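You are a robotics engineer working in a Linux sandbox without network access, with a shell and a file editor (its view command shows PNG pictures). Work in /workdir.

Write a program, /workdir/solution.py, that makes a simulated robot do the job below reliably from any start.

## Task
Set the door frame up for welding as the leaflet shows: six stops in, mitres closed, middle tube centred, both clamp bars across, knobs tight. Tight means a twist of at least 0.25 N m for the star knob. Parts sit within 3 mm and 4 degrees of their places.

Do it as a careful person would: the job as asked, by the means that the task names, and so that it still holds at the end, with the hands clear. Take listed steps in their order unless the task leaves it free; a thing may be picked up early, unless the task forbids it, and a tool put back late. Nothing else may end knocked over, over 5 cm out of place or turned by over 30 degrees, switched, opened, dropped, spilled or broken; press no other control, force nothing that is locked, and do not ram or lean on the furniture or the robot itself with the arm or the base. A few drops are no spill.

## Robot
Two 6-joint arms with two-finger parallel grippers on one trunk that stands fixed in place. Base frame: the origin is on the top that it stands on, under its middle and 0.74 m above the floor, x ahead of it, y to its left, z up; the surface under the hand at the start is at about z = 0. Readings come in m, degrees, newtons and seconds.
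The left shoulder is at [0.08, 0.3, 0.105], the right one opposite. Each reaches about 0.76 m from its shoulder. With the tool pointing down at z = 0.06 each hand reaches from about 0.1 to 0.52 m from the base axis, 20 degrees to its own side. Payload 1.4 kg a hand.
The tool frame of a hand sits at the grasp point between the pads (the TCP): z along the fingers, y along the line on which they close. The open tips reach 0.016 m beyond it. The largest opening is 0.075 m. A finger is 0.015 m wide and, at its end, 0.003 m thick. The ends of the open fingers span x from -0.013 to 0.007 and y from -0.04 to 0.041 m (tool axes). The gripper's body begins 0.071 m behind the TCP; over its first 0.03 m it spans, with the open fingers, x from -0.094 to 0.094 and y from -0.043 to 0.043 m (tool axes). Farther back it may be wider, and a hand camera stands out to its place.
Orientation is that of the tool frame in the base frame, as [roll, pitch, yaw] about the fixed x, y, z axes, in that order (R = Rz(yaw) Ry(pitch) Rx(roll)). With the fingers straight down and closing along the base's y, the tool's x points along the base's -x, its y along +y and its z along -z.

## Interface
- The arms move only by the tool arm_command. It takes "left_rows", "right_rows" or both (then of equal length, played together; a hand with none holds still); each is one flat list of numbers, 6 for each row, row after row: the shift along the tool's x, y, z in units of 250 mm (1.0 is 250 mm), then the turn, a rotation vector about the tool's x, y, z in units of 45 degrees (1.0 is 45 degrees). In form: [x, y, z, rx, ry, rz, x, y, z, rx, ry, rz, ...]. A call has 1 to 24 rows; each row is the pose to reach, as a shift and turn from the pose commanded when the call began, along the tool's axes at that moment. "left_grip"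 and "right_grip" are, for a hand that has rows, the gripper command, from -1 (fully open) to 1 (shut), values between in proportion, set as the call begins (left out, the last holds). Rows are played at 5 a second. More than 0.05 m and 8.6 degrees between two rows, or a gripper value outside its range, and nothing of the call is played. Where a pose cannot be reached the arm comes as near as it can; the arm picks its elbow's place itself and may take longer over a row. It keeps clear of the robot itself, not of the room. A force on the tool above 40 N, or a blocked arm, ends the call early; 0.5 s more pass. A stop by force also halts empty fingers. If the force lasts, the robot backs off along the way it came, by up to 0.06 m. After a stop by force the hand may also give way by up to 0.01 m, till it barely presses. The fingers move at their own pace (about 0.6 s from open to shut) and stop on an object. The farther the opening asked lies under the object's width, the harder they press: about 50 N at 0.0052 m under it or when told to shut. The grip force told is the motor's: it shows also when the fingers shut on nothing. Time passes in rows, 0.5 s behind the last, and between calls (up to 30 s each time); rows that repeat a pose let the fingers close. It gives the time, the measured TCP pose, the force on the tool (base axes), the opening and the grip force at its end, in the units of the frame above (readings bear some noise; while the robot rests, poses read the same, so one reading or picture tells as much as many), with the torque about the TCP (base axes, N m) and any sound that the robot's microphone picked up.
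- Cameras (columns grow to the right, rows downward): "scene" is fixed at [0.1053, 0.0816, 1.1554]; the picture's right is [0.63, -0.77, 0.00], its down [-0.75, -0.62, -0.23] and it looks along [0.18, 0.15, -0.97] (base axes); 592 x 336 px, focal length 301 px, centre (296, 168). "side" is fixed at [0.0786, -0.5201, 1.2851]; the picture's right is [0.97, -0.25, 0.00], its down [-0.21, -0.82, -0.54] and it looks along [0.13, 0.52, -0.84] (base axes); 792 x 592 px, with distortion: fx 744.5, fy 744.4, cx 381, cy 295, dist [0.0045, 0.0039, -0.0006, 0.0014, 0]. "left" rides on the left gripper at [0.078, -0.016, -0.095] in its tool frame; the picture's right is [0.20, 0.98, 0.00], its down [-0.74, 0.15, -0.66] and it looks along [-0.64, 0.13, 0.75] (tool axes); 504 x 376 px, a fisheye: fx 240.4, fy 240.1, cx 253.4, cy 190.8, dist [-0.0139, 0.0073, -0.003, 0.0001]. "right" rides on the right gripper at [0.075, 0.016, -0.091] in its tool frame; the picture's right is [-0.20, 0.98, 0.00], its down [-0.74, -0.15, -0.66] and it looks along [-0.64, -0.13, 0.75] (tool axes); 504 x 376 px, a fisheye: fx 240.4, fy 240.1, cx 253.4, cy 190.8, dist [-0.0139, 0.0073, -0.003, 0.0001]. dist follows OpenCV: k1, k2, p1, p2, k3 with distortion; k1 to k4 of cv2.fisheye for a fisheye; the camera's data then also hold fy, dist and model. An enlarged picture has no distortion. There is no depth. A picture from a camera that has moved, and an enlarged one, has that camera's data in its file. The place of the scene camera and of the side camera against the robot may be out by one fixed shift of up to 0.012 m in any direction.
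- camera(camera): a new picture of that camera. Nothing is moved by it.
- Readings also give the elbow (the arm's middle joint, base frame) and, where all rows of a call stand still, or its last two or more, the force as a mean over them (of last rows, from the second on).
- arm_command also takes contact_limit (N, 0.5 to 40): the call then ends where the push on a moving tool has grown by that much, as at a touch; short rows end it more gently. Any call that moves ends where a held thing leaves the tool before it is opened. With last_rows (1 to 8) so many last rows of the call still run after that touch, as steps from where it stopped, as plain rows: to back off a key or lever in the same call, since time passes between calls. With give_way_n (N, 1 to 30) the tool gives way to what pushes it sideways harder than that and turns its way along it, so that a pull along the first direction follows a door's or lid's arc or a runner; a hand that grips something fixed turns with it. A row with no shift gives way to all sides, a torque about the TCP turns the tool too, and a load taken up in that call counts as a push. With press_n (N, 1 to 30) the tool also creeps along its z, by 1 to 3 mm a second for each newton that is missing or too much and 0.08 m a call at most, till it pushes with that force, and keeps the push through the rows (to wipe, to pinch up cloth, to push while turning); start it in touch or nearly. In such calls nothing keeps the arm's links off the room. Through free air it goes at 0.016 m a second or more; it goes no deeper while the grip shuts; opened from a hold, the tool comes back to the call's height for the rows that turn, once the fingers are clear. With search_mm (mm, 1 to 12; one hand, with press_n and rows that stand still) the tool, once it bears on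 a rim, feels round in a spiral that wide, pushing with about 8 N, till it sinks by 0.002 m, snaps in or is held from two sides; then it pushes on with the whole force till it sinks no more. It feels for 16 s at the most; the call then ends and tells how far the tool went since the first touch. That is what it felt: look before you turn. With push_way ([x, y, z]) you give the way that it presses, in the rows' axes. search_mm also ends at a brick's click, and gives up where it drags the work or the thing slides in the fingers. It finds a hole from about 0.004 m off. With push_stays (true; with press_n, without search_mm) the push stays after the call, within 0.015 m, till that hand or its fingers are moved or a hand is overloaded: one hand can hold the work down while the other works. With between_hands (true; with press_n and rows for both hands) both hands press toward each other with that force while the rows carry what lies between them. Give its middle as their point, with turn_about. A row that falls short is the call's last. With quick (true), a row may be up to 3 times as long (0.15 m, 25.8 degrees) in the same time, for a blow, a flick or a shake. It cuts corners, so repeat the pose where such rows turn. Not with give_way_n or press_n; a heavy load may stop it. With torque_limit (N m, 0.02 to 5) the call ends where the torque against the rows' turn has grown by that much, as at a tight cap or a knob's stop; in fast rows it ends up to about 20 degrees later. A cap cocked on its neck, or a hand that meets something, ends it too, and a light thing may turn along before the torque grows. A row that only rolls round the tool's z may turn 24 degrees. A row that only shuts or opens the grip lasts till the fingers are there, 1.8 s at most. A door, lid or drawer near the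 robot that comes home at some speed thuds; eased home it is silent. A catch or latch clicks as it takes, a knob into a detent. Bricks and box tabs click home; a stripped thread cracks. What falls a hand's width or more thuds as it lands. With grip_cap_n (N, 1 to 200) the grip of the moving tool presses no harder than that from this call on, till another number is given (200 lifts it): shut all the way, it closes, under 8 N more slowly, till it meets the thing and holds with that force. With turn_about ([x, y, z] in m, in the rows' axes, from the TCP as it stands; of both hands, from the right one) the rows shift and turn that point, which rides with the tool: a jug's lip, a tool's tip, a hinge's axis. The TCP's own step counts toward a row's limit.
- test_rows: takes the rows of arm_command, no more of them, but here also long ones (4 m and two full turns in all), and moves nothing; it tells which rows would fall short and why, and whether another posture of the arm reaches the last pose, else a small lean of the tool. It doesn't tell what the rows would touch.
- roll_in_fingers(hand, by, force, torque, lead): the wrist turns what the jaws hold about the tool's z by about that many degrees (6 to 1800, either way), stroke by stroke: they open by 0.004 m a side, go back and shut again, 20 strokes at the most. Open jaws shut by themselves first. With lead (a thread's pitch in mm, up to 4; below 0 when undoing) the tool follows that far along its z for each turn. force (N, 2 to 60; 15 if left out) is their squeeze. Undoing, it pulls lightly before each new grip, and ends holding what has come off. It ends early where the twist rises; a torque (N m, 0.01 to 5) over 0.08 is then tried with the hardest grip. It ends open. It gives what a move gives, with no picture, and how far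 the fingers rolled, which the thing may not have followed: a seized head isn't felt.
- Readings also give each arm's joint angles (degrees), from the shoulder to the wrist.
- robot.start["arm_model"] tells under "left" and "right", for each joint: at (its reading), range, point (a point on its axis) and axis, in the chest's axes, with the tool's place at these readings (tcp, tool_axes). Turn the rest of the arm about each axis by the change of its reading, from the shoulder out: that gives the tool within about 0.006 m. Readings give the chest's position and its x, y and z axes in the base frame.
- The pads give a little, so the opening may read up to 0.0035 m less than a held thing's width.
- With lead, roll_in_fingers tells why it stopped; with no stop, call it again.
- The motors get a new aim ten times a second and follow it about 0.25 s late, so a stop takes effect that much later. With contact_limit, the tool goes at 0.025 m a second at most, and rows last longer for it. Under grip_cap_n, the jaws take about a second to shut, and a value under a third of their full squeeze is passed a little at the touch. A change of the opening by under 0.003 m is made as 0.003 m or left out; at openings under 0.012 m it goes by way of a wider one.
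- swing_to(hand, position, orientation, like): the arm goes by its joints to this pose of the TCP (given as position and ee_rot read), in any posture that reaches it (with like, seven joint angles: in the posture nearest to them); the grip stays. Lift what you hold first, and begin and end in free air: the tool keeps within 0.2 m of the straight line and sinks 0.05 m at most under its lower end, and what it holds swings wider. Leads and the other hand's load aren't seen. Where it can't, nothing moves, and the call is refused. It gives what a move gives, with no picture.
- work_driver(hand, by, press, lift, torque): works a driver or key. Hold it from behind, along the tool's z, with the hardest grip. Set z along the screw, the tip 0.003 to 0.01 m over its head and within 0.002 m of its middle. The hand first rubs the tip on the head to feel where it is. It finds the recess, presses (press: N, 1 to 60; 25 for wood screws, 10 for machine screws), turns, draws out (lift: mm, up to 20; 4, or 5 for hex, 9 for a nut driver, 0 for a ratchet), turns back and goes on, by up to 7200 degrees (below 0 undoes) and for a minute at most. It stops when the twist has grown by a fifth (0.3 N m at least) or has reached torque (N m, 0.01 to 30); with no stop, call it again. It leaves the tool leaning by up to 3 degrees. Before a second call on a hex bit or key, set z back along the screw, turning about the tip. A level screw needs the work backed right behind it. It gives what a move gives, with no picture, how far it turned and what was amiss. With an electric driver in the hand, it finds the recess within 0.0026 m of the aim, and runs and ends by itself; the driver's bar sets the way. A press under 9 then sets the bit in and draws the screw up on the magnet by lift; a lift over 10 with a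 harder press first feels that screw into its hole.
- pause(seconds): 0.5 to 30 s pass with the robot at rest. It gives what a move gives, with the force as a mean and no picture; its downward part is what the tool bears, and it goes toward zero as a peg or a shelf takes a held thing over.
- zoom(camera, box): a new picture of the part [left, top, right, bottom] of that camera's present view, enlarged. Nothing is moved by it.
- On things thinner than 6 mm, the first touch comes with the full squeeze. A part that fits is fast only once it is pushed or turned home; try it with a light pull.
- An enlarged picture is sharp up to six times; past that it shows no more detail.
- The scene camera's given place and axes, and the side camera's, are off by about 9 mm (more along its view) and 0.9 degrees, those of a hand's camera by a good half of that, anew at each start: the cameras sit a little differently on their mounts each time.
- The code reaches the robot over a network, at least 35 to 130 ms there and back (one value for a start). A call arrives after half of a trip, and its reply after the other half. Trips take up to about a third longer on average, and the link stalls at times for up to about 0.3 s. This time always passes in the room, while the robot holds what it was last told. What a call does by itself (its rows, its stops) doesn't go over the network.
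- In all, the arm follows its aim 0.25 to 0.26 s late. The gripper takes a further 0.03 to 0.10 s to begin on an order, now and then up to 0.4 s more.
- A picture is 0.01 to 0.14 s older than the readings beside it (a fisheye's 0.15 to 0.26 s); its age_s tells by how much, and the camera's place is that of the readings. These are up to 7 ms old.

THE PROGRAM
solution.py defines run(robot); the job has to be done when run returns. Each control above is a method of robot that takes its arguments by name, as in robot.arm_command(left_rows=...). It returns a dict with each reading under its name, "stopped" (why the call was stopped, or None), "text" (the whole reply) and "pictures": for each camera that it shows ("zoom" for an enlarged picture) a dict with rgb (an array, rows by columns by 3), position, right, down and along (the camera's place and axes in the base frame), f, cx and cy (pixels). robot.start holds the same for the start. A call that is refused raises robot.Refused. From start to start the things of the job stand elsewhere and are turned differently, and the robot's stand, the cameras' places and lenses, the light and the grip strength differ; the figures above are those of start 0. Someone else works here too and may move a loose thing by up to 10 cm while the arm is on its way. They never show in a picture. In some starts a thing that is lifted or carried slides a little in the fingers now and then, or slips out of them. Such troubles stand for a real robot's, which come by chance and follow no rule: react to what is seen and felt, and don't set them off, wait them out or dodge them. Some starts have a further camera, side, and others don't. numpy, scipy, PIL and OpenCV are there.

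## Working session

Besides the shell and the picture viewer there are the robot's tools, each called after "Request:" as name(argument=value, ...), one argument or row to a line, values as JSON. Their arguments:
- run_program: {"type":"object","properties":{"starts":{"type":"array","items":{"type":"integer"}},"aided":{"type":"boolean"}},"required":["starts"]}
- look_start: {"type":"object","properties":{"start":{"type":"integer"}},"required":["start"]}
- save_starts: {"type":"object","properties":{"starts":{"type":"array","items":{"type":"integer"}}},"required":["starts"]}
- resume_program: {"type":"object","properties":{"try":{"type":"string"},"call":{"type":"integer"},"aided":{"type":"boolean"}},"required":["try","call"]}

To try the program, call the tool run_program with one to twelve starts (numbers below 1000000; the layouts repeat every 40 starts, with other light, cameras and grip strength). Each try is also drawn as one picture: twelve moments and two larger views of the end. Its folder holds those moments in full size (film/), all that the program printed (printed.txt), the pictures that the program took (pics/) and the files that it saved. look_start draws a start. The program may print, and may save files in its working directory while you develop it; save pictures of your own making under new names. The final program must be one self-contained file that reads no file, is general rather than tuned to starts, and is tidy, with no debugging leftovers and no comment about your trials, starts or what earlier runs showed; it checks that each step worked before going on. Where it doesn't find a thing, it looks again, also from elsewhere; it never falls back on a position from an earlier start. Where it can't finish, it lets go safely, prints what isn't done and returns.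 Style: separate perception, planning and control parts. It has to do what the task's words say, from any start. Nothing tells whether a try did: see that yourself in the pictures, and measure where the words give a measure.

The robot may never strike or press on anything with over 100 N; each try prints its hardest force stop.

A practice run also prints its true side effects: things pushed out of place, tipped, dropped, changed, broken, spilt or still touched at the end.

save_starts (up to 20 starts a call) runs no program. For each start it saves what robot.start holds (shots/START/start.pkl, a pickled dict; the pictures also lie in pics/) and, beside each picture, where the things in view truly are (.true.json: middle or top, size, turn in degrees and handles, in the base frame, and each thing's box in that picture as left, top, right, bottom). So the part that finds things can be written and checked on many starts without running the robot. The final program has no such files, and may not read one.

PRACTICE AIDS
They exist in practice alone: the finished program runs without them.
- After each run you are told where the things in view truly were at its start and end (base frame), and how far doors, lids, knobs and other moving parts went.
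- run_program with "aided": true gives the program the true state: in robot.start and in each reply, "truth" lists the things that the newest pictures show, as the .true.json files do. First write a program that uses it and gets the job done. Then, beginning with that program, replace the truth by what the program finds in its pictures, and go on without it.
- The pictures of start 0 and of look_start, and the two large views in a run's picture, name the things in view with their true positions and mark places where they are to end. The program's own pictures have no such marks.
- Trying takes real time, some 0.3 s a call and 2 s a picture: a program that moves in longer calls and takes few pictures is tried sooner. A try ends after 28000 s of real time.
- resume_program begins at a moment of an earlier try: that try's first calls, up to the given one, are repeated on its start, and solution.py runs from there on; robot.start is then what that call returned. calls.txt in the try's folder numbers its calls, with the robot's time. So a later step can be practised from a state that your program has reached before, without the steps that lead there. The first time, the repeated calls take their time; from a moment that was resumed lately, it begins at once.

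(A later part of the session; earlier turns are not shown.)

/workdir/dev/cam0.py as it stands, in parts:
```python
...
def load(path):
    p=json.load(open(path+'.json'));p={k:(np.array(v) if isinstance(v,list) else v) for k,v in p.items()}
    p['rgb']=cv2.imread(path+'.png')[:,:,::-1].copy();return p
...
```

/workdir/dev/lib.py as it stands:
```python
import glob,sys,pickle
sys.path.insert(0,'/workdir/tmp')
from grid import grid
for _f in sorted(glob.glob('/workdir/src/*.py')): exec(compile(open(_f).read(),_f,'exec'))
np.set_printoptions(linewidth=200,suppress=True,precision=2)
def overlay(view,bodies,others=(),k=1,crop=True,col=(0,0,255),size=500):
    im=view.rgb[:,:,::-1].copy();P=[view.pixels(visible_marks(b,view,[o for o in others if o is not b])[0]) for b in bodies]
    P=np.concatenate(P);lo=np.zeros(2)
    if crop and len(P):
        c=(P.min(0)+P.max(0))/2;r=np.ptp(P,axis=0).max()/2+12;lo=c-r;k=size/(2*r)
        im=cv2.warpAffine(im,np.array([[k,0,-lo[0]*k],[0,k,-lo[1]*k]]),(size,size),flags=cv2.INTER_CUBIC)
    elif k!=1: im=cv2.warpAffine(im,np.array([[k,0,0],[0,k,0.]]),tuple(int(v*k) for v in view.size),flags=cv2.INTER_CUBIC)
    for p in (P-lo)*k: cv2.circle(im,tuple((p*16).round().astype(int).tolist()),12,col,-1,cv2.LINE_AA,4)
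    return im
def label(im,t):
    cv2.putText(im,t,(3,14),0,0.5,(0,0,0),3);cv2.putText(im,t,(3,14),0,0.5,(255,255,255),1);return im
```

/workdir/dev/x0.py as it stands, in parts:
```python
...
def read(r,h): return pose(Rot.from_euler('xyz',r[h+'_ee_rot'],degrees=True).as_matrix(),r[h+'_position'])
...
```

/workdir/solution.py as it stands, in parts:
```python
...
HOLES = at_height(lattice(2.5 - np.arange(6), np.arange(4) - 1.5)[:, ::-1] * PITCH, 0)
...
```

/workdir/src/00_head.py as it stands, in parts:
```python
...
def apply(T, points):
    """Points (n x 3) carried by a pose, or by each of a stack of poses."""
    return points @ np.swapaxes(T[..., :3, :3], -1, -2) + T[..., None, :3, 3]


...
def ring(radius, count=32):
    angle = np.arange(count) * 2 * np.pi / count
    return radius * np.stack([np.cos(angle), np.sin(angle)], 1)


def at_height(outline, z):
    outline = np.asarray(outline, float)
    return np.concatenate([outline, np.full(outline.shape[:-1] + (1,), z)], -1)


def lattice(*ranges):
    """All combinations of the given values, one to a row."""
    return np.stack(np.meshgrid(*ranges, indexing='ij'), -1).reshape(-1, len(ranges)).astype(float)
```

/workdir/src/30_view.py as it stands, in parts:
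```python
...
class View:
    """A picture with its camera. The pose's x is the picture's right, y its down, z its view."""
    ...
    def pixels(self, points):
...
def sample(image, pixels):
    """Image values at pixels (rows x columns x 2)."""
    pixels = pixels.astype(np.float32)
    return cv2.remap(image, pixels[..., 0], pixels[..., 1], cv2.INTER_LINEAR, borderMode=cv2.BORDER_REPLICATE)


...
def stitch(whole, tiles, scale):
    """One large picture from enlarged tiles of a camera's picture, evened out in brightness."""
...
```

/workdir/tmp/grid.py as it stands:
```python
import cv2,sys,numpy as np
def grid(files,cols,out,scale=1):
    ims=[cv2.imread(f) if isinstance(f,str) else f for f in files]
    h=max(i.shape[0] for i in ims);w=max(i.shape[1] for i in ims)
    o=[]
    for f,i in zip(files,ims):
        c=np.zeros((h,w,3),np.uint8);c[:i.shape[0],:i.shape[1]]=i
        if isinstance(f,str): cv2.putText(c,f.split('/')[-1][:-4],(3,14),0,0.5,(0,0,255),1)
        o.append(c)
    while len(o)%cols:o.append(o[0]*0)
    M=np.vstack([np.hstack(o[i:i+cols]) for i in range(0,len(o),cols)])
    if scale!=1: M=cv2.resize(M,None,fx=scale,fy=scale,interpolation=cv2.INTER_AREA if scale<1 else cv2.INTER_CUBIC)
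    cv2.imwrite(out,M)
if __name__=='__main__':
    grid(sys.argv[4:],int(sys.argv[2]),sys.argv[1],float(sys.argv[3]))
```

View /workdir/tmp/a.png

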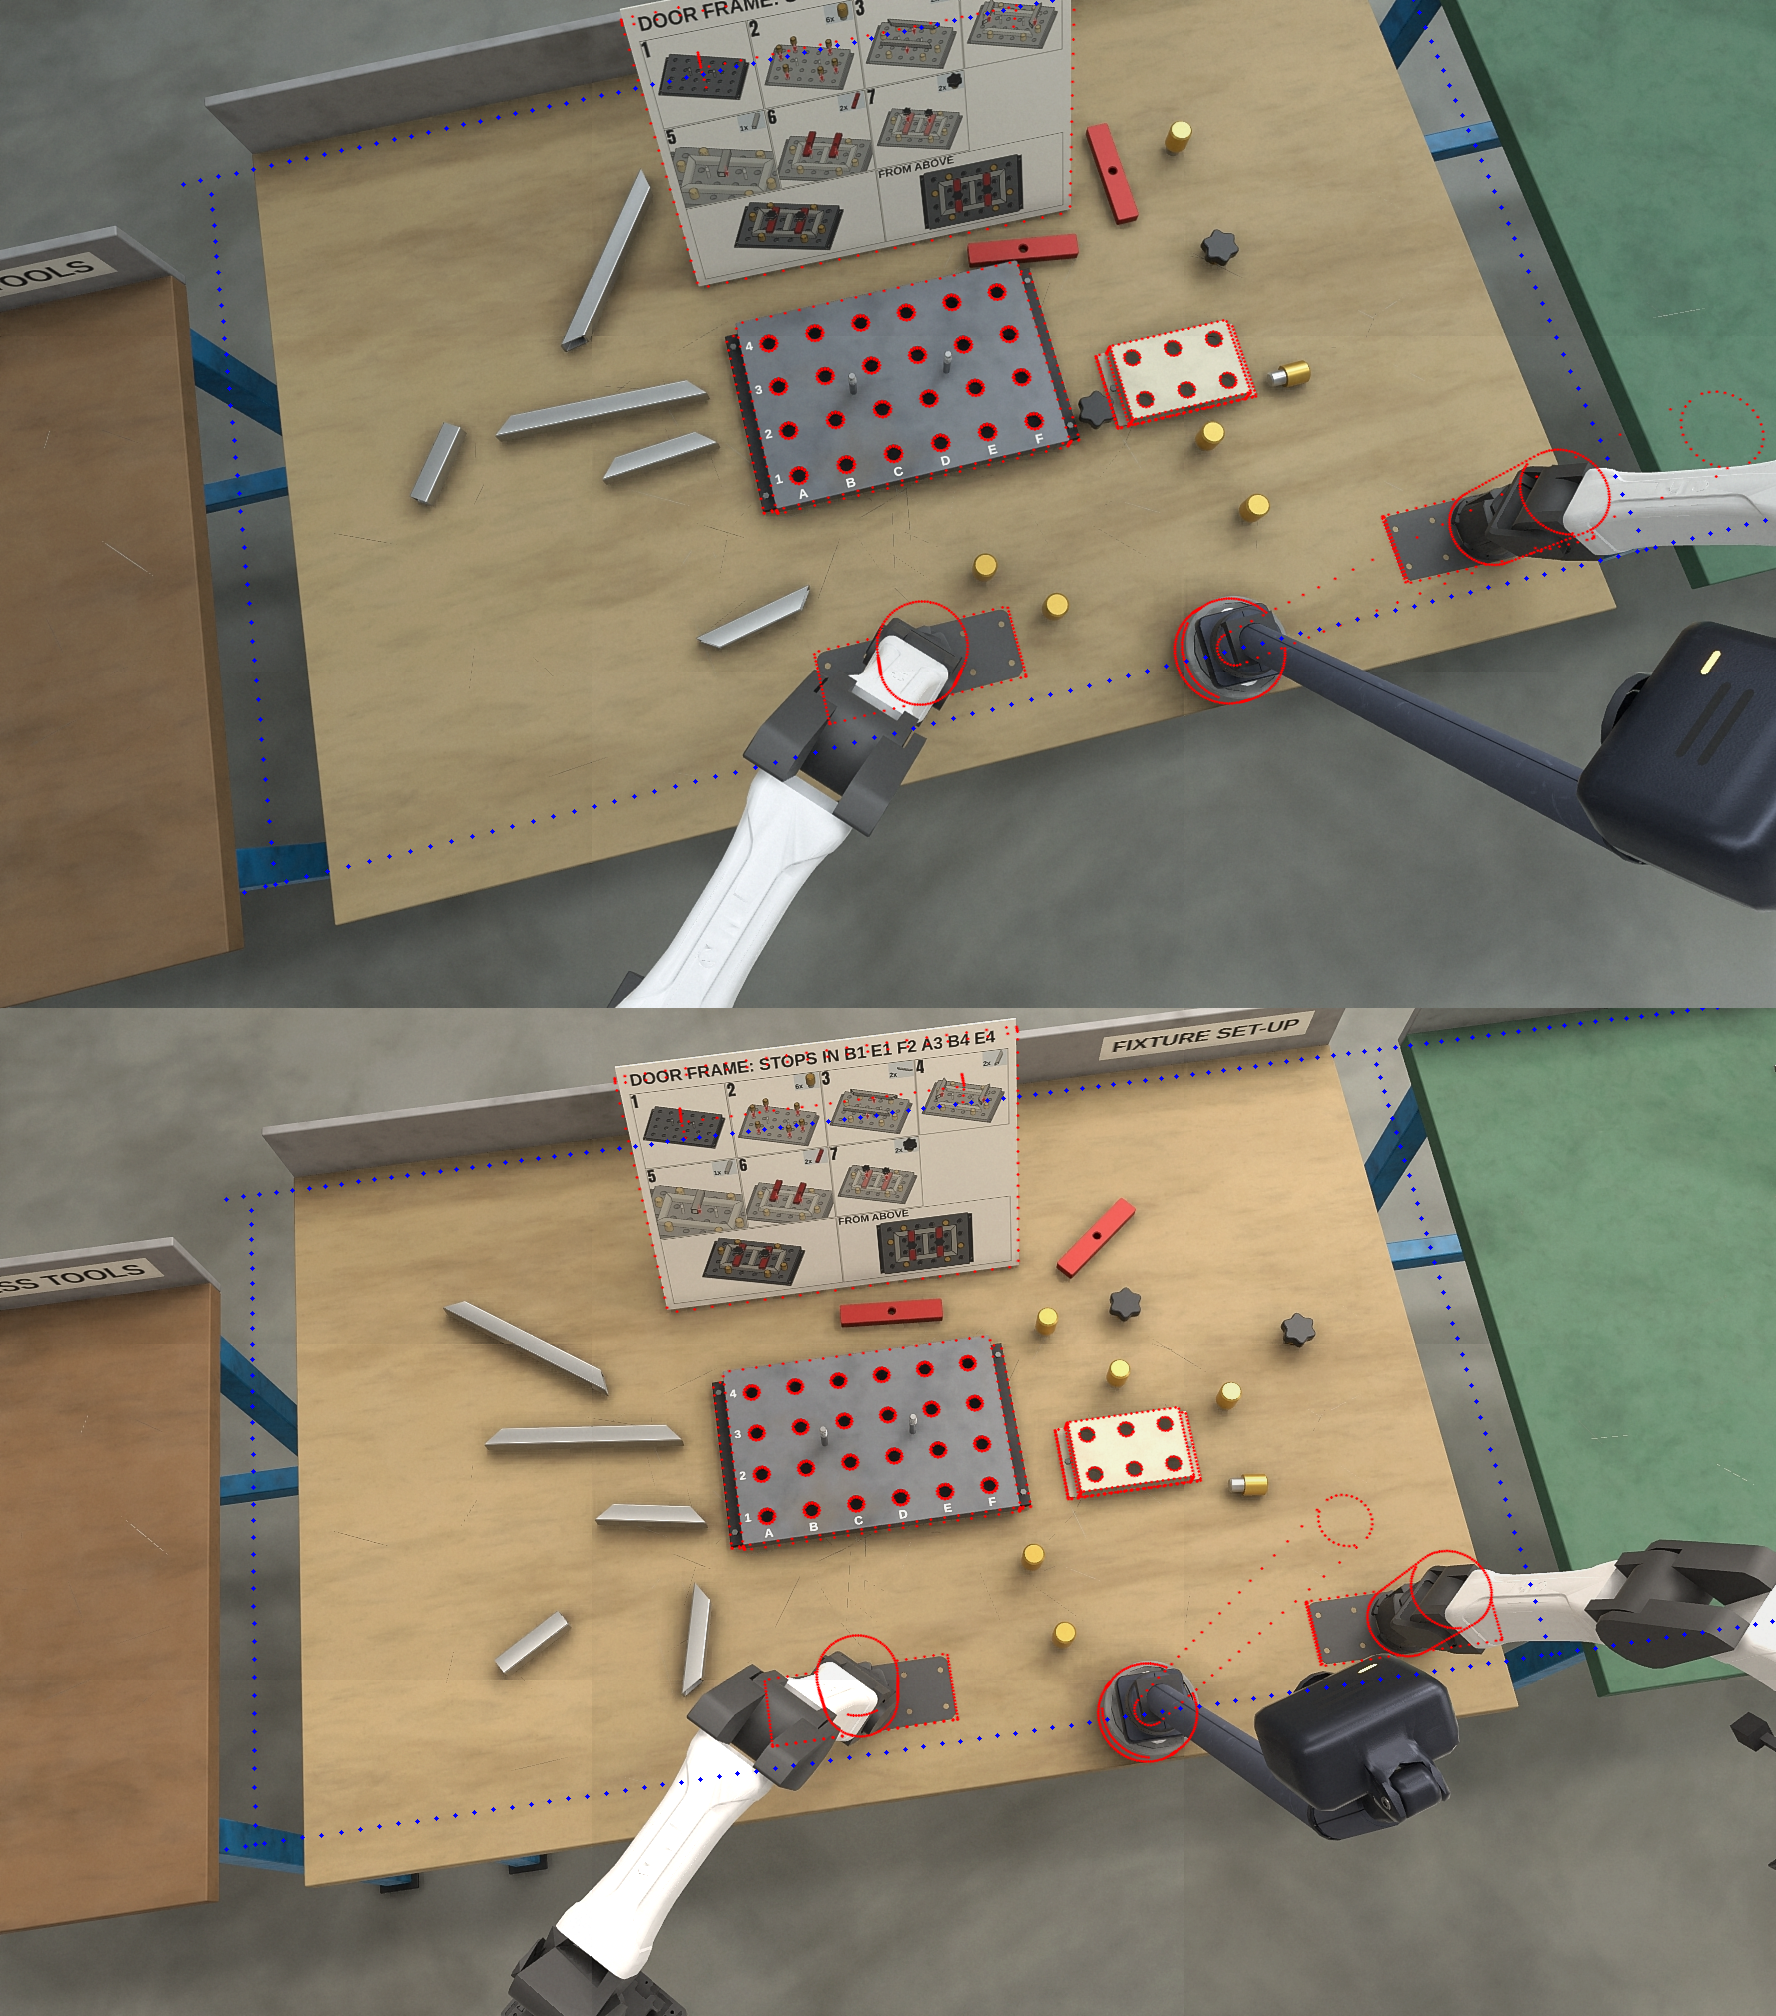

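```bash
cd /workdir && cat > tmp/v7.py <<'EOF'
exec(open('/workdir/dev/lib.py').read())
reg=pickle.load(open('/workdir/tmp/reg.pkl','rb'))
for f in sorted(reg):
    if '28' in f: continue
    D=pickle.load(open(f,'rb'));pl=reg[f][0].copy();pl[2,3]=.023;v=View(stitch(*D['scene'],3),reg[f][1])
    def col(P): return np.median(sample(v.rgb,v.pixels(P)[None])[0].astype(float),0)
    def ft(c): c=np.log(c+8);return np.array([c[0]-c[1],c[1]-c[2],c.mean()])
    grey=col(apply(pl,HOLES*.8));wood=col(at_height(lattice(np.arange(.15,.5,.02),pl[1,3]+np.arange(-.5,.5,.02)),0))
    W=sample(v.rgb,v.pixels(at_height(lattice(np.arange(.15,.5,.005),pl[1,3]+np.arange(-.5,.5,.005)),0))[None])[0].astype(float);W=np.log(W+8);W=np.c_[W[:,0]-W[:,1],W[:,1]-W[:,2],W.mean(1)]-ft(wood);W=W[abs(W[:,1])<.15]
    print(f[-13:-6],'grey',grey,ft(grey)-ft(wood),'wood',wood,ft(wood),'spread',np.percentile(W,[2,98],axis=0).T.ravel())
    for n,z in (('stop',.041),('tube',.02),('bar',.012),('knob',.029)):
        C=np.array([ft(col(np.r_[t['centre'][:2],min(z,2*t['centre'][2])]+at_height(ring(.007,8),0)))-ft(wood) for t in D['truth2'] if n in t['name']]);print('   ',n,C.min(0),C.max(0),end='')
    print()
EOF
python3 tmp/v7.py
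```

```text
_start1 grey [146. 145. 143.] [-0.15 -0.25 -0.1 ] wood [197. 167. 127.] [0.16 0.26 5.13] spread [-0.15  0.02 -0.11  0.07 -0.58  0.39]
    stop [-0.15  0.25 -0.12] [0.07 0.45 0.22]    tube [-0.15 -0.22  0.24] [-0.13 -0.21  0.41]    bar [ 0.75 -0.17 -0.28] [ 0.77 -0.17 -0.23]    knob [-0.13 -0.22 -0.41] [-0.12 -0.22 -0.38]
start10 grey [115. 121. 126.] [-0.14 -0.26 -0.1 ] wood [155. 140. 111.] [0.1  0.22 4.96] spread [-0.09  0.02 -0.12  0.06 -0.68  0.42]
    stop [-0.1   0.09 -0.06] [0.06 0.47 0.45]    tube [-0.14 -0.23  0.05] [-0.12 -0.21  0.26]    bar [ 0.67 -0.2  -0.29] [ 0.74 -0.19 -0.12]    knob [-0.14 -0.25 -0.44] [-0.12 -0.24 -0.27]
start12 grey [87. 90. 94.] [-0.13 -0.27 -0.12] wood [120.  107.5  84. ] [0.1  0.23 4.71] spread [-0.09  0.03 -0.13  0.07 -0.64  0.42]
    stop [ 0.01  0.18 -0.07] [0.08 0.47 0.26]    tube [-0.14 -0.21  0.06] [-0.12 -0.21  0.3 ]    bar [ 0.72 -0.2  -0.25] [ 0.76 -0.19 -0.14]    knob [-0.12 -0.24 -0.61] [-0.12 -0.24 -0.38]
start13 grey [138.5 136.  136.5] [-0.14 -0.26 -0.1 ] wood [186. 158. 120.] [0.16 0.26 5.08] spread [-0.14  0.02 -0.13  0.06 -0.71  0.39]
    stop [-0.16 -0.01 -0.11] [0.04 0.43 0.35]    tube [-0.13 -0.22  0.1 ] [-0.13 -0.21  0.21]    bar [ 0.66 -0.19 -0.44] [ 0.81 -0.15 -0.13]    knob [-0.13 -0.24 -0.36] [-0.12 -0.23 -0.22]
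start25 grey [162.  169.  176.5] [-0.13 -0.23 -0.1 ] wood [214. 195. 160.] [0.09 0.19 5.28] spread [-0.05  0.03 -0.05  0.06 -0.65  0.13]
    stop [-0.09 -0.18  0.06] [-0.07  0.33  0.25]    tube [-0.14 -0.2   0.15] [-0.09 -0.19  0.24]    bar [ 0.34 -0.16 -0.05] [ 0.36 -0.16 -0.03]    knob [-0.12 -0.2  -0.32] [-0.11 -0.2  -0.3 ]
_start5 grey [110.  113.5 115. ] [-0.14 -0.24 -0.15] wood [154. 137. 108.] [0.11 0.22 4.94] spread [-0.1   0.02 -0.12  0.08 -0.58  0.42]
    stop [ 0.01  0.39 -0.09] [0.06 0.47 0.2 ]    tube [-0.14 -0.2   0.03] [-0.12 -0.2   0.29]    bar [ 0.73 -0.15 -0.27] [ 0.78 -0.15 -0.22]    knob [-0.15 -0.23 -0.84] [-0.14 -0.21 -0.66]
_start9 grey [141.  147.5 154. ] [-0.13 -0.24 -0.14] wood [195. 178. 144.] [0.09 0.2  5.19] spread [-0.08  0.02 -0.08  0.07 -0.53  0.13]
    stop [-0.06  0.27 -0.12] [0.05 0.46 0.19]    tube [-0.13 -0.2  -0.05] [-0.12 -0.19  0.34]    bar [ 0.73 -0.16 -0.3 ] [ 0.77 -0.16 -0.27]    knob [-0.14 -0.22 -0.61] [-0.12 -0.22 -0.53]
```

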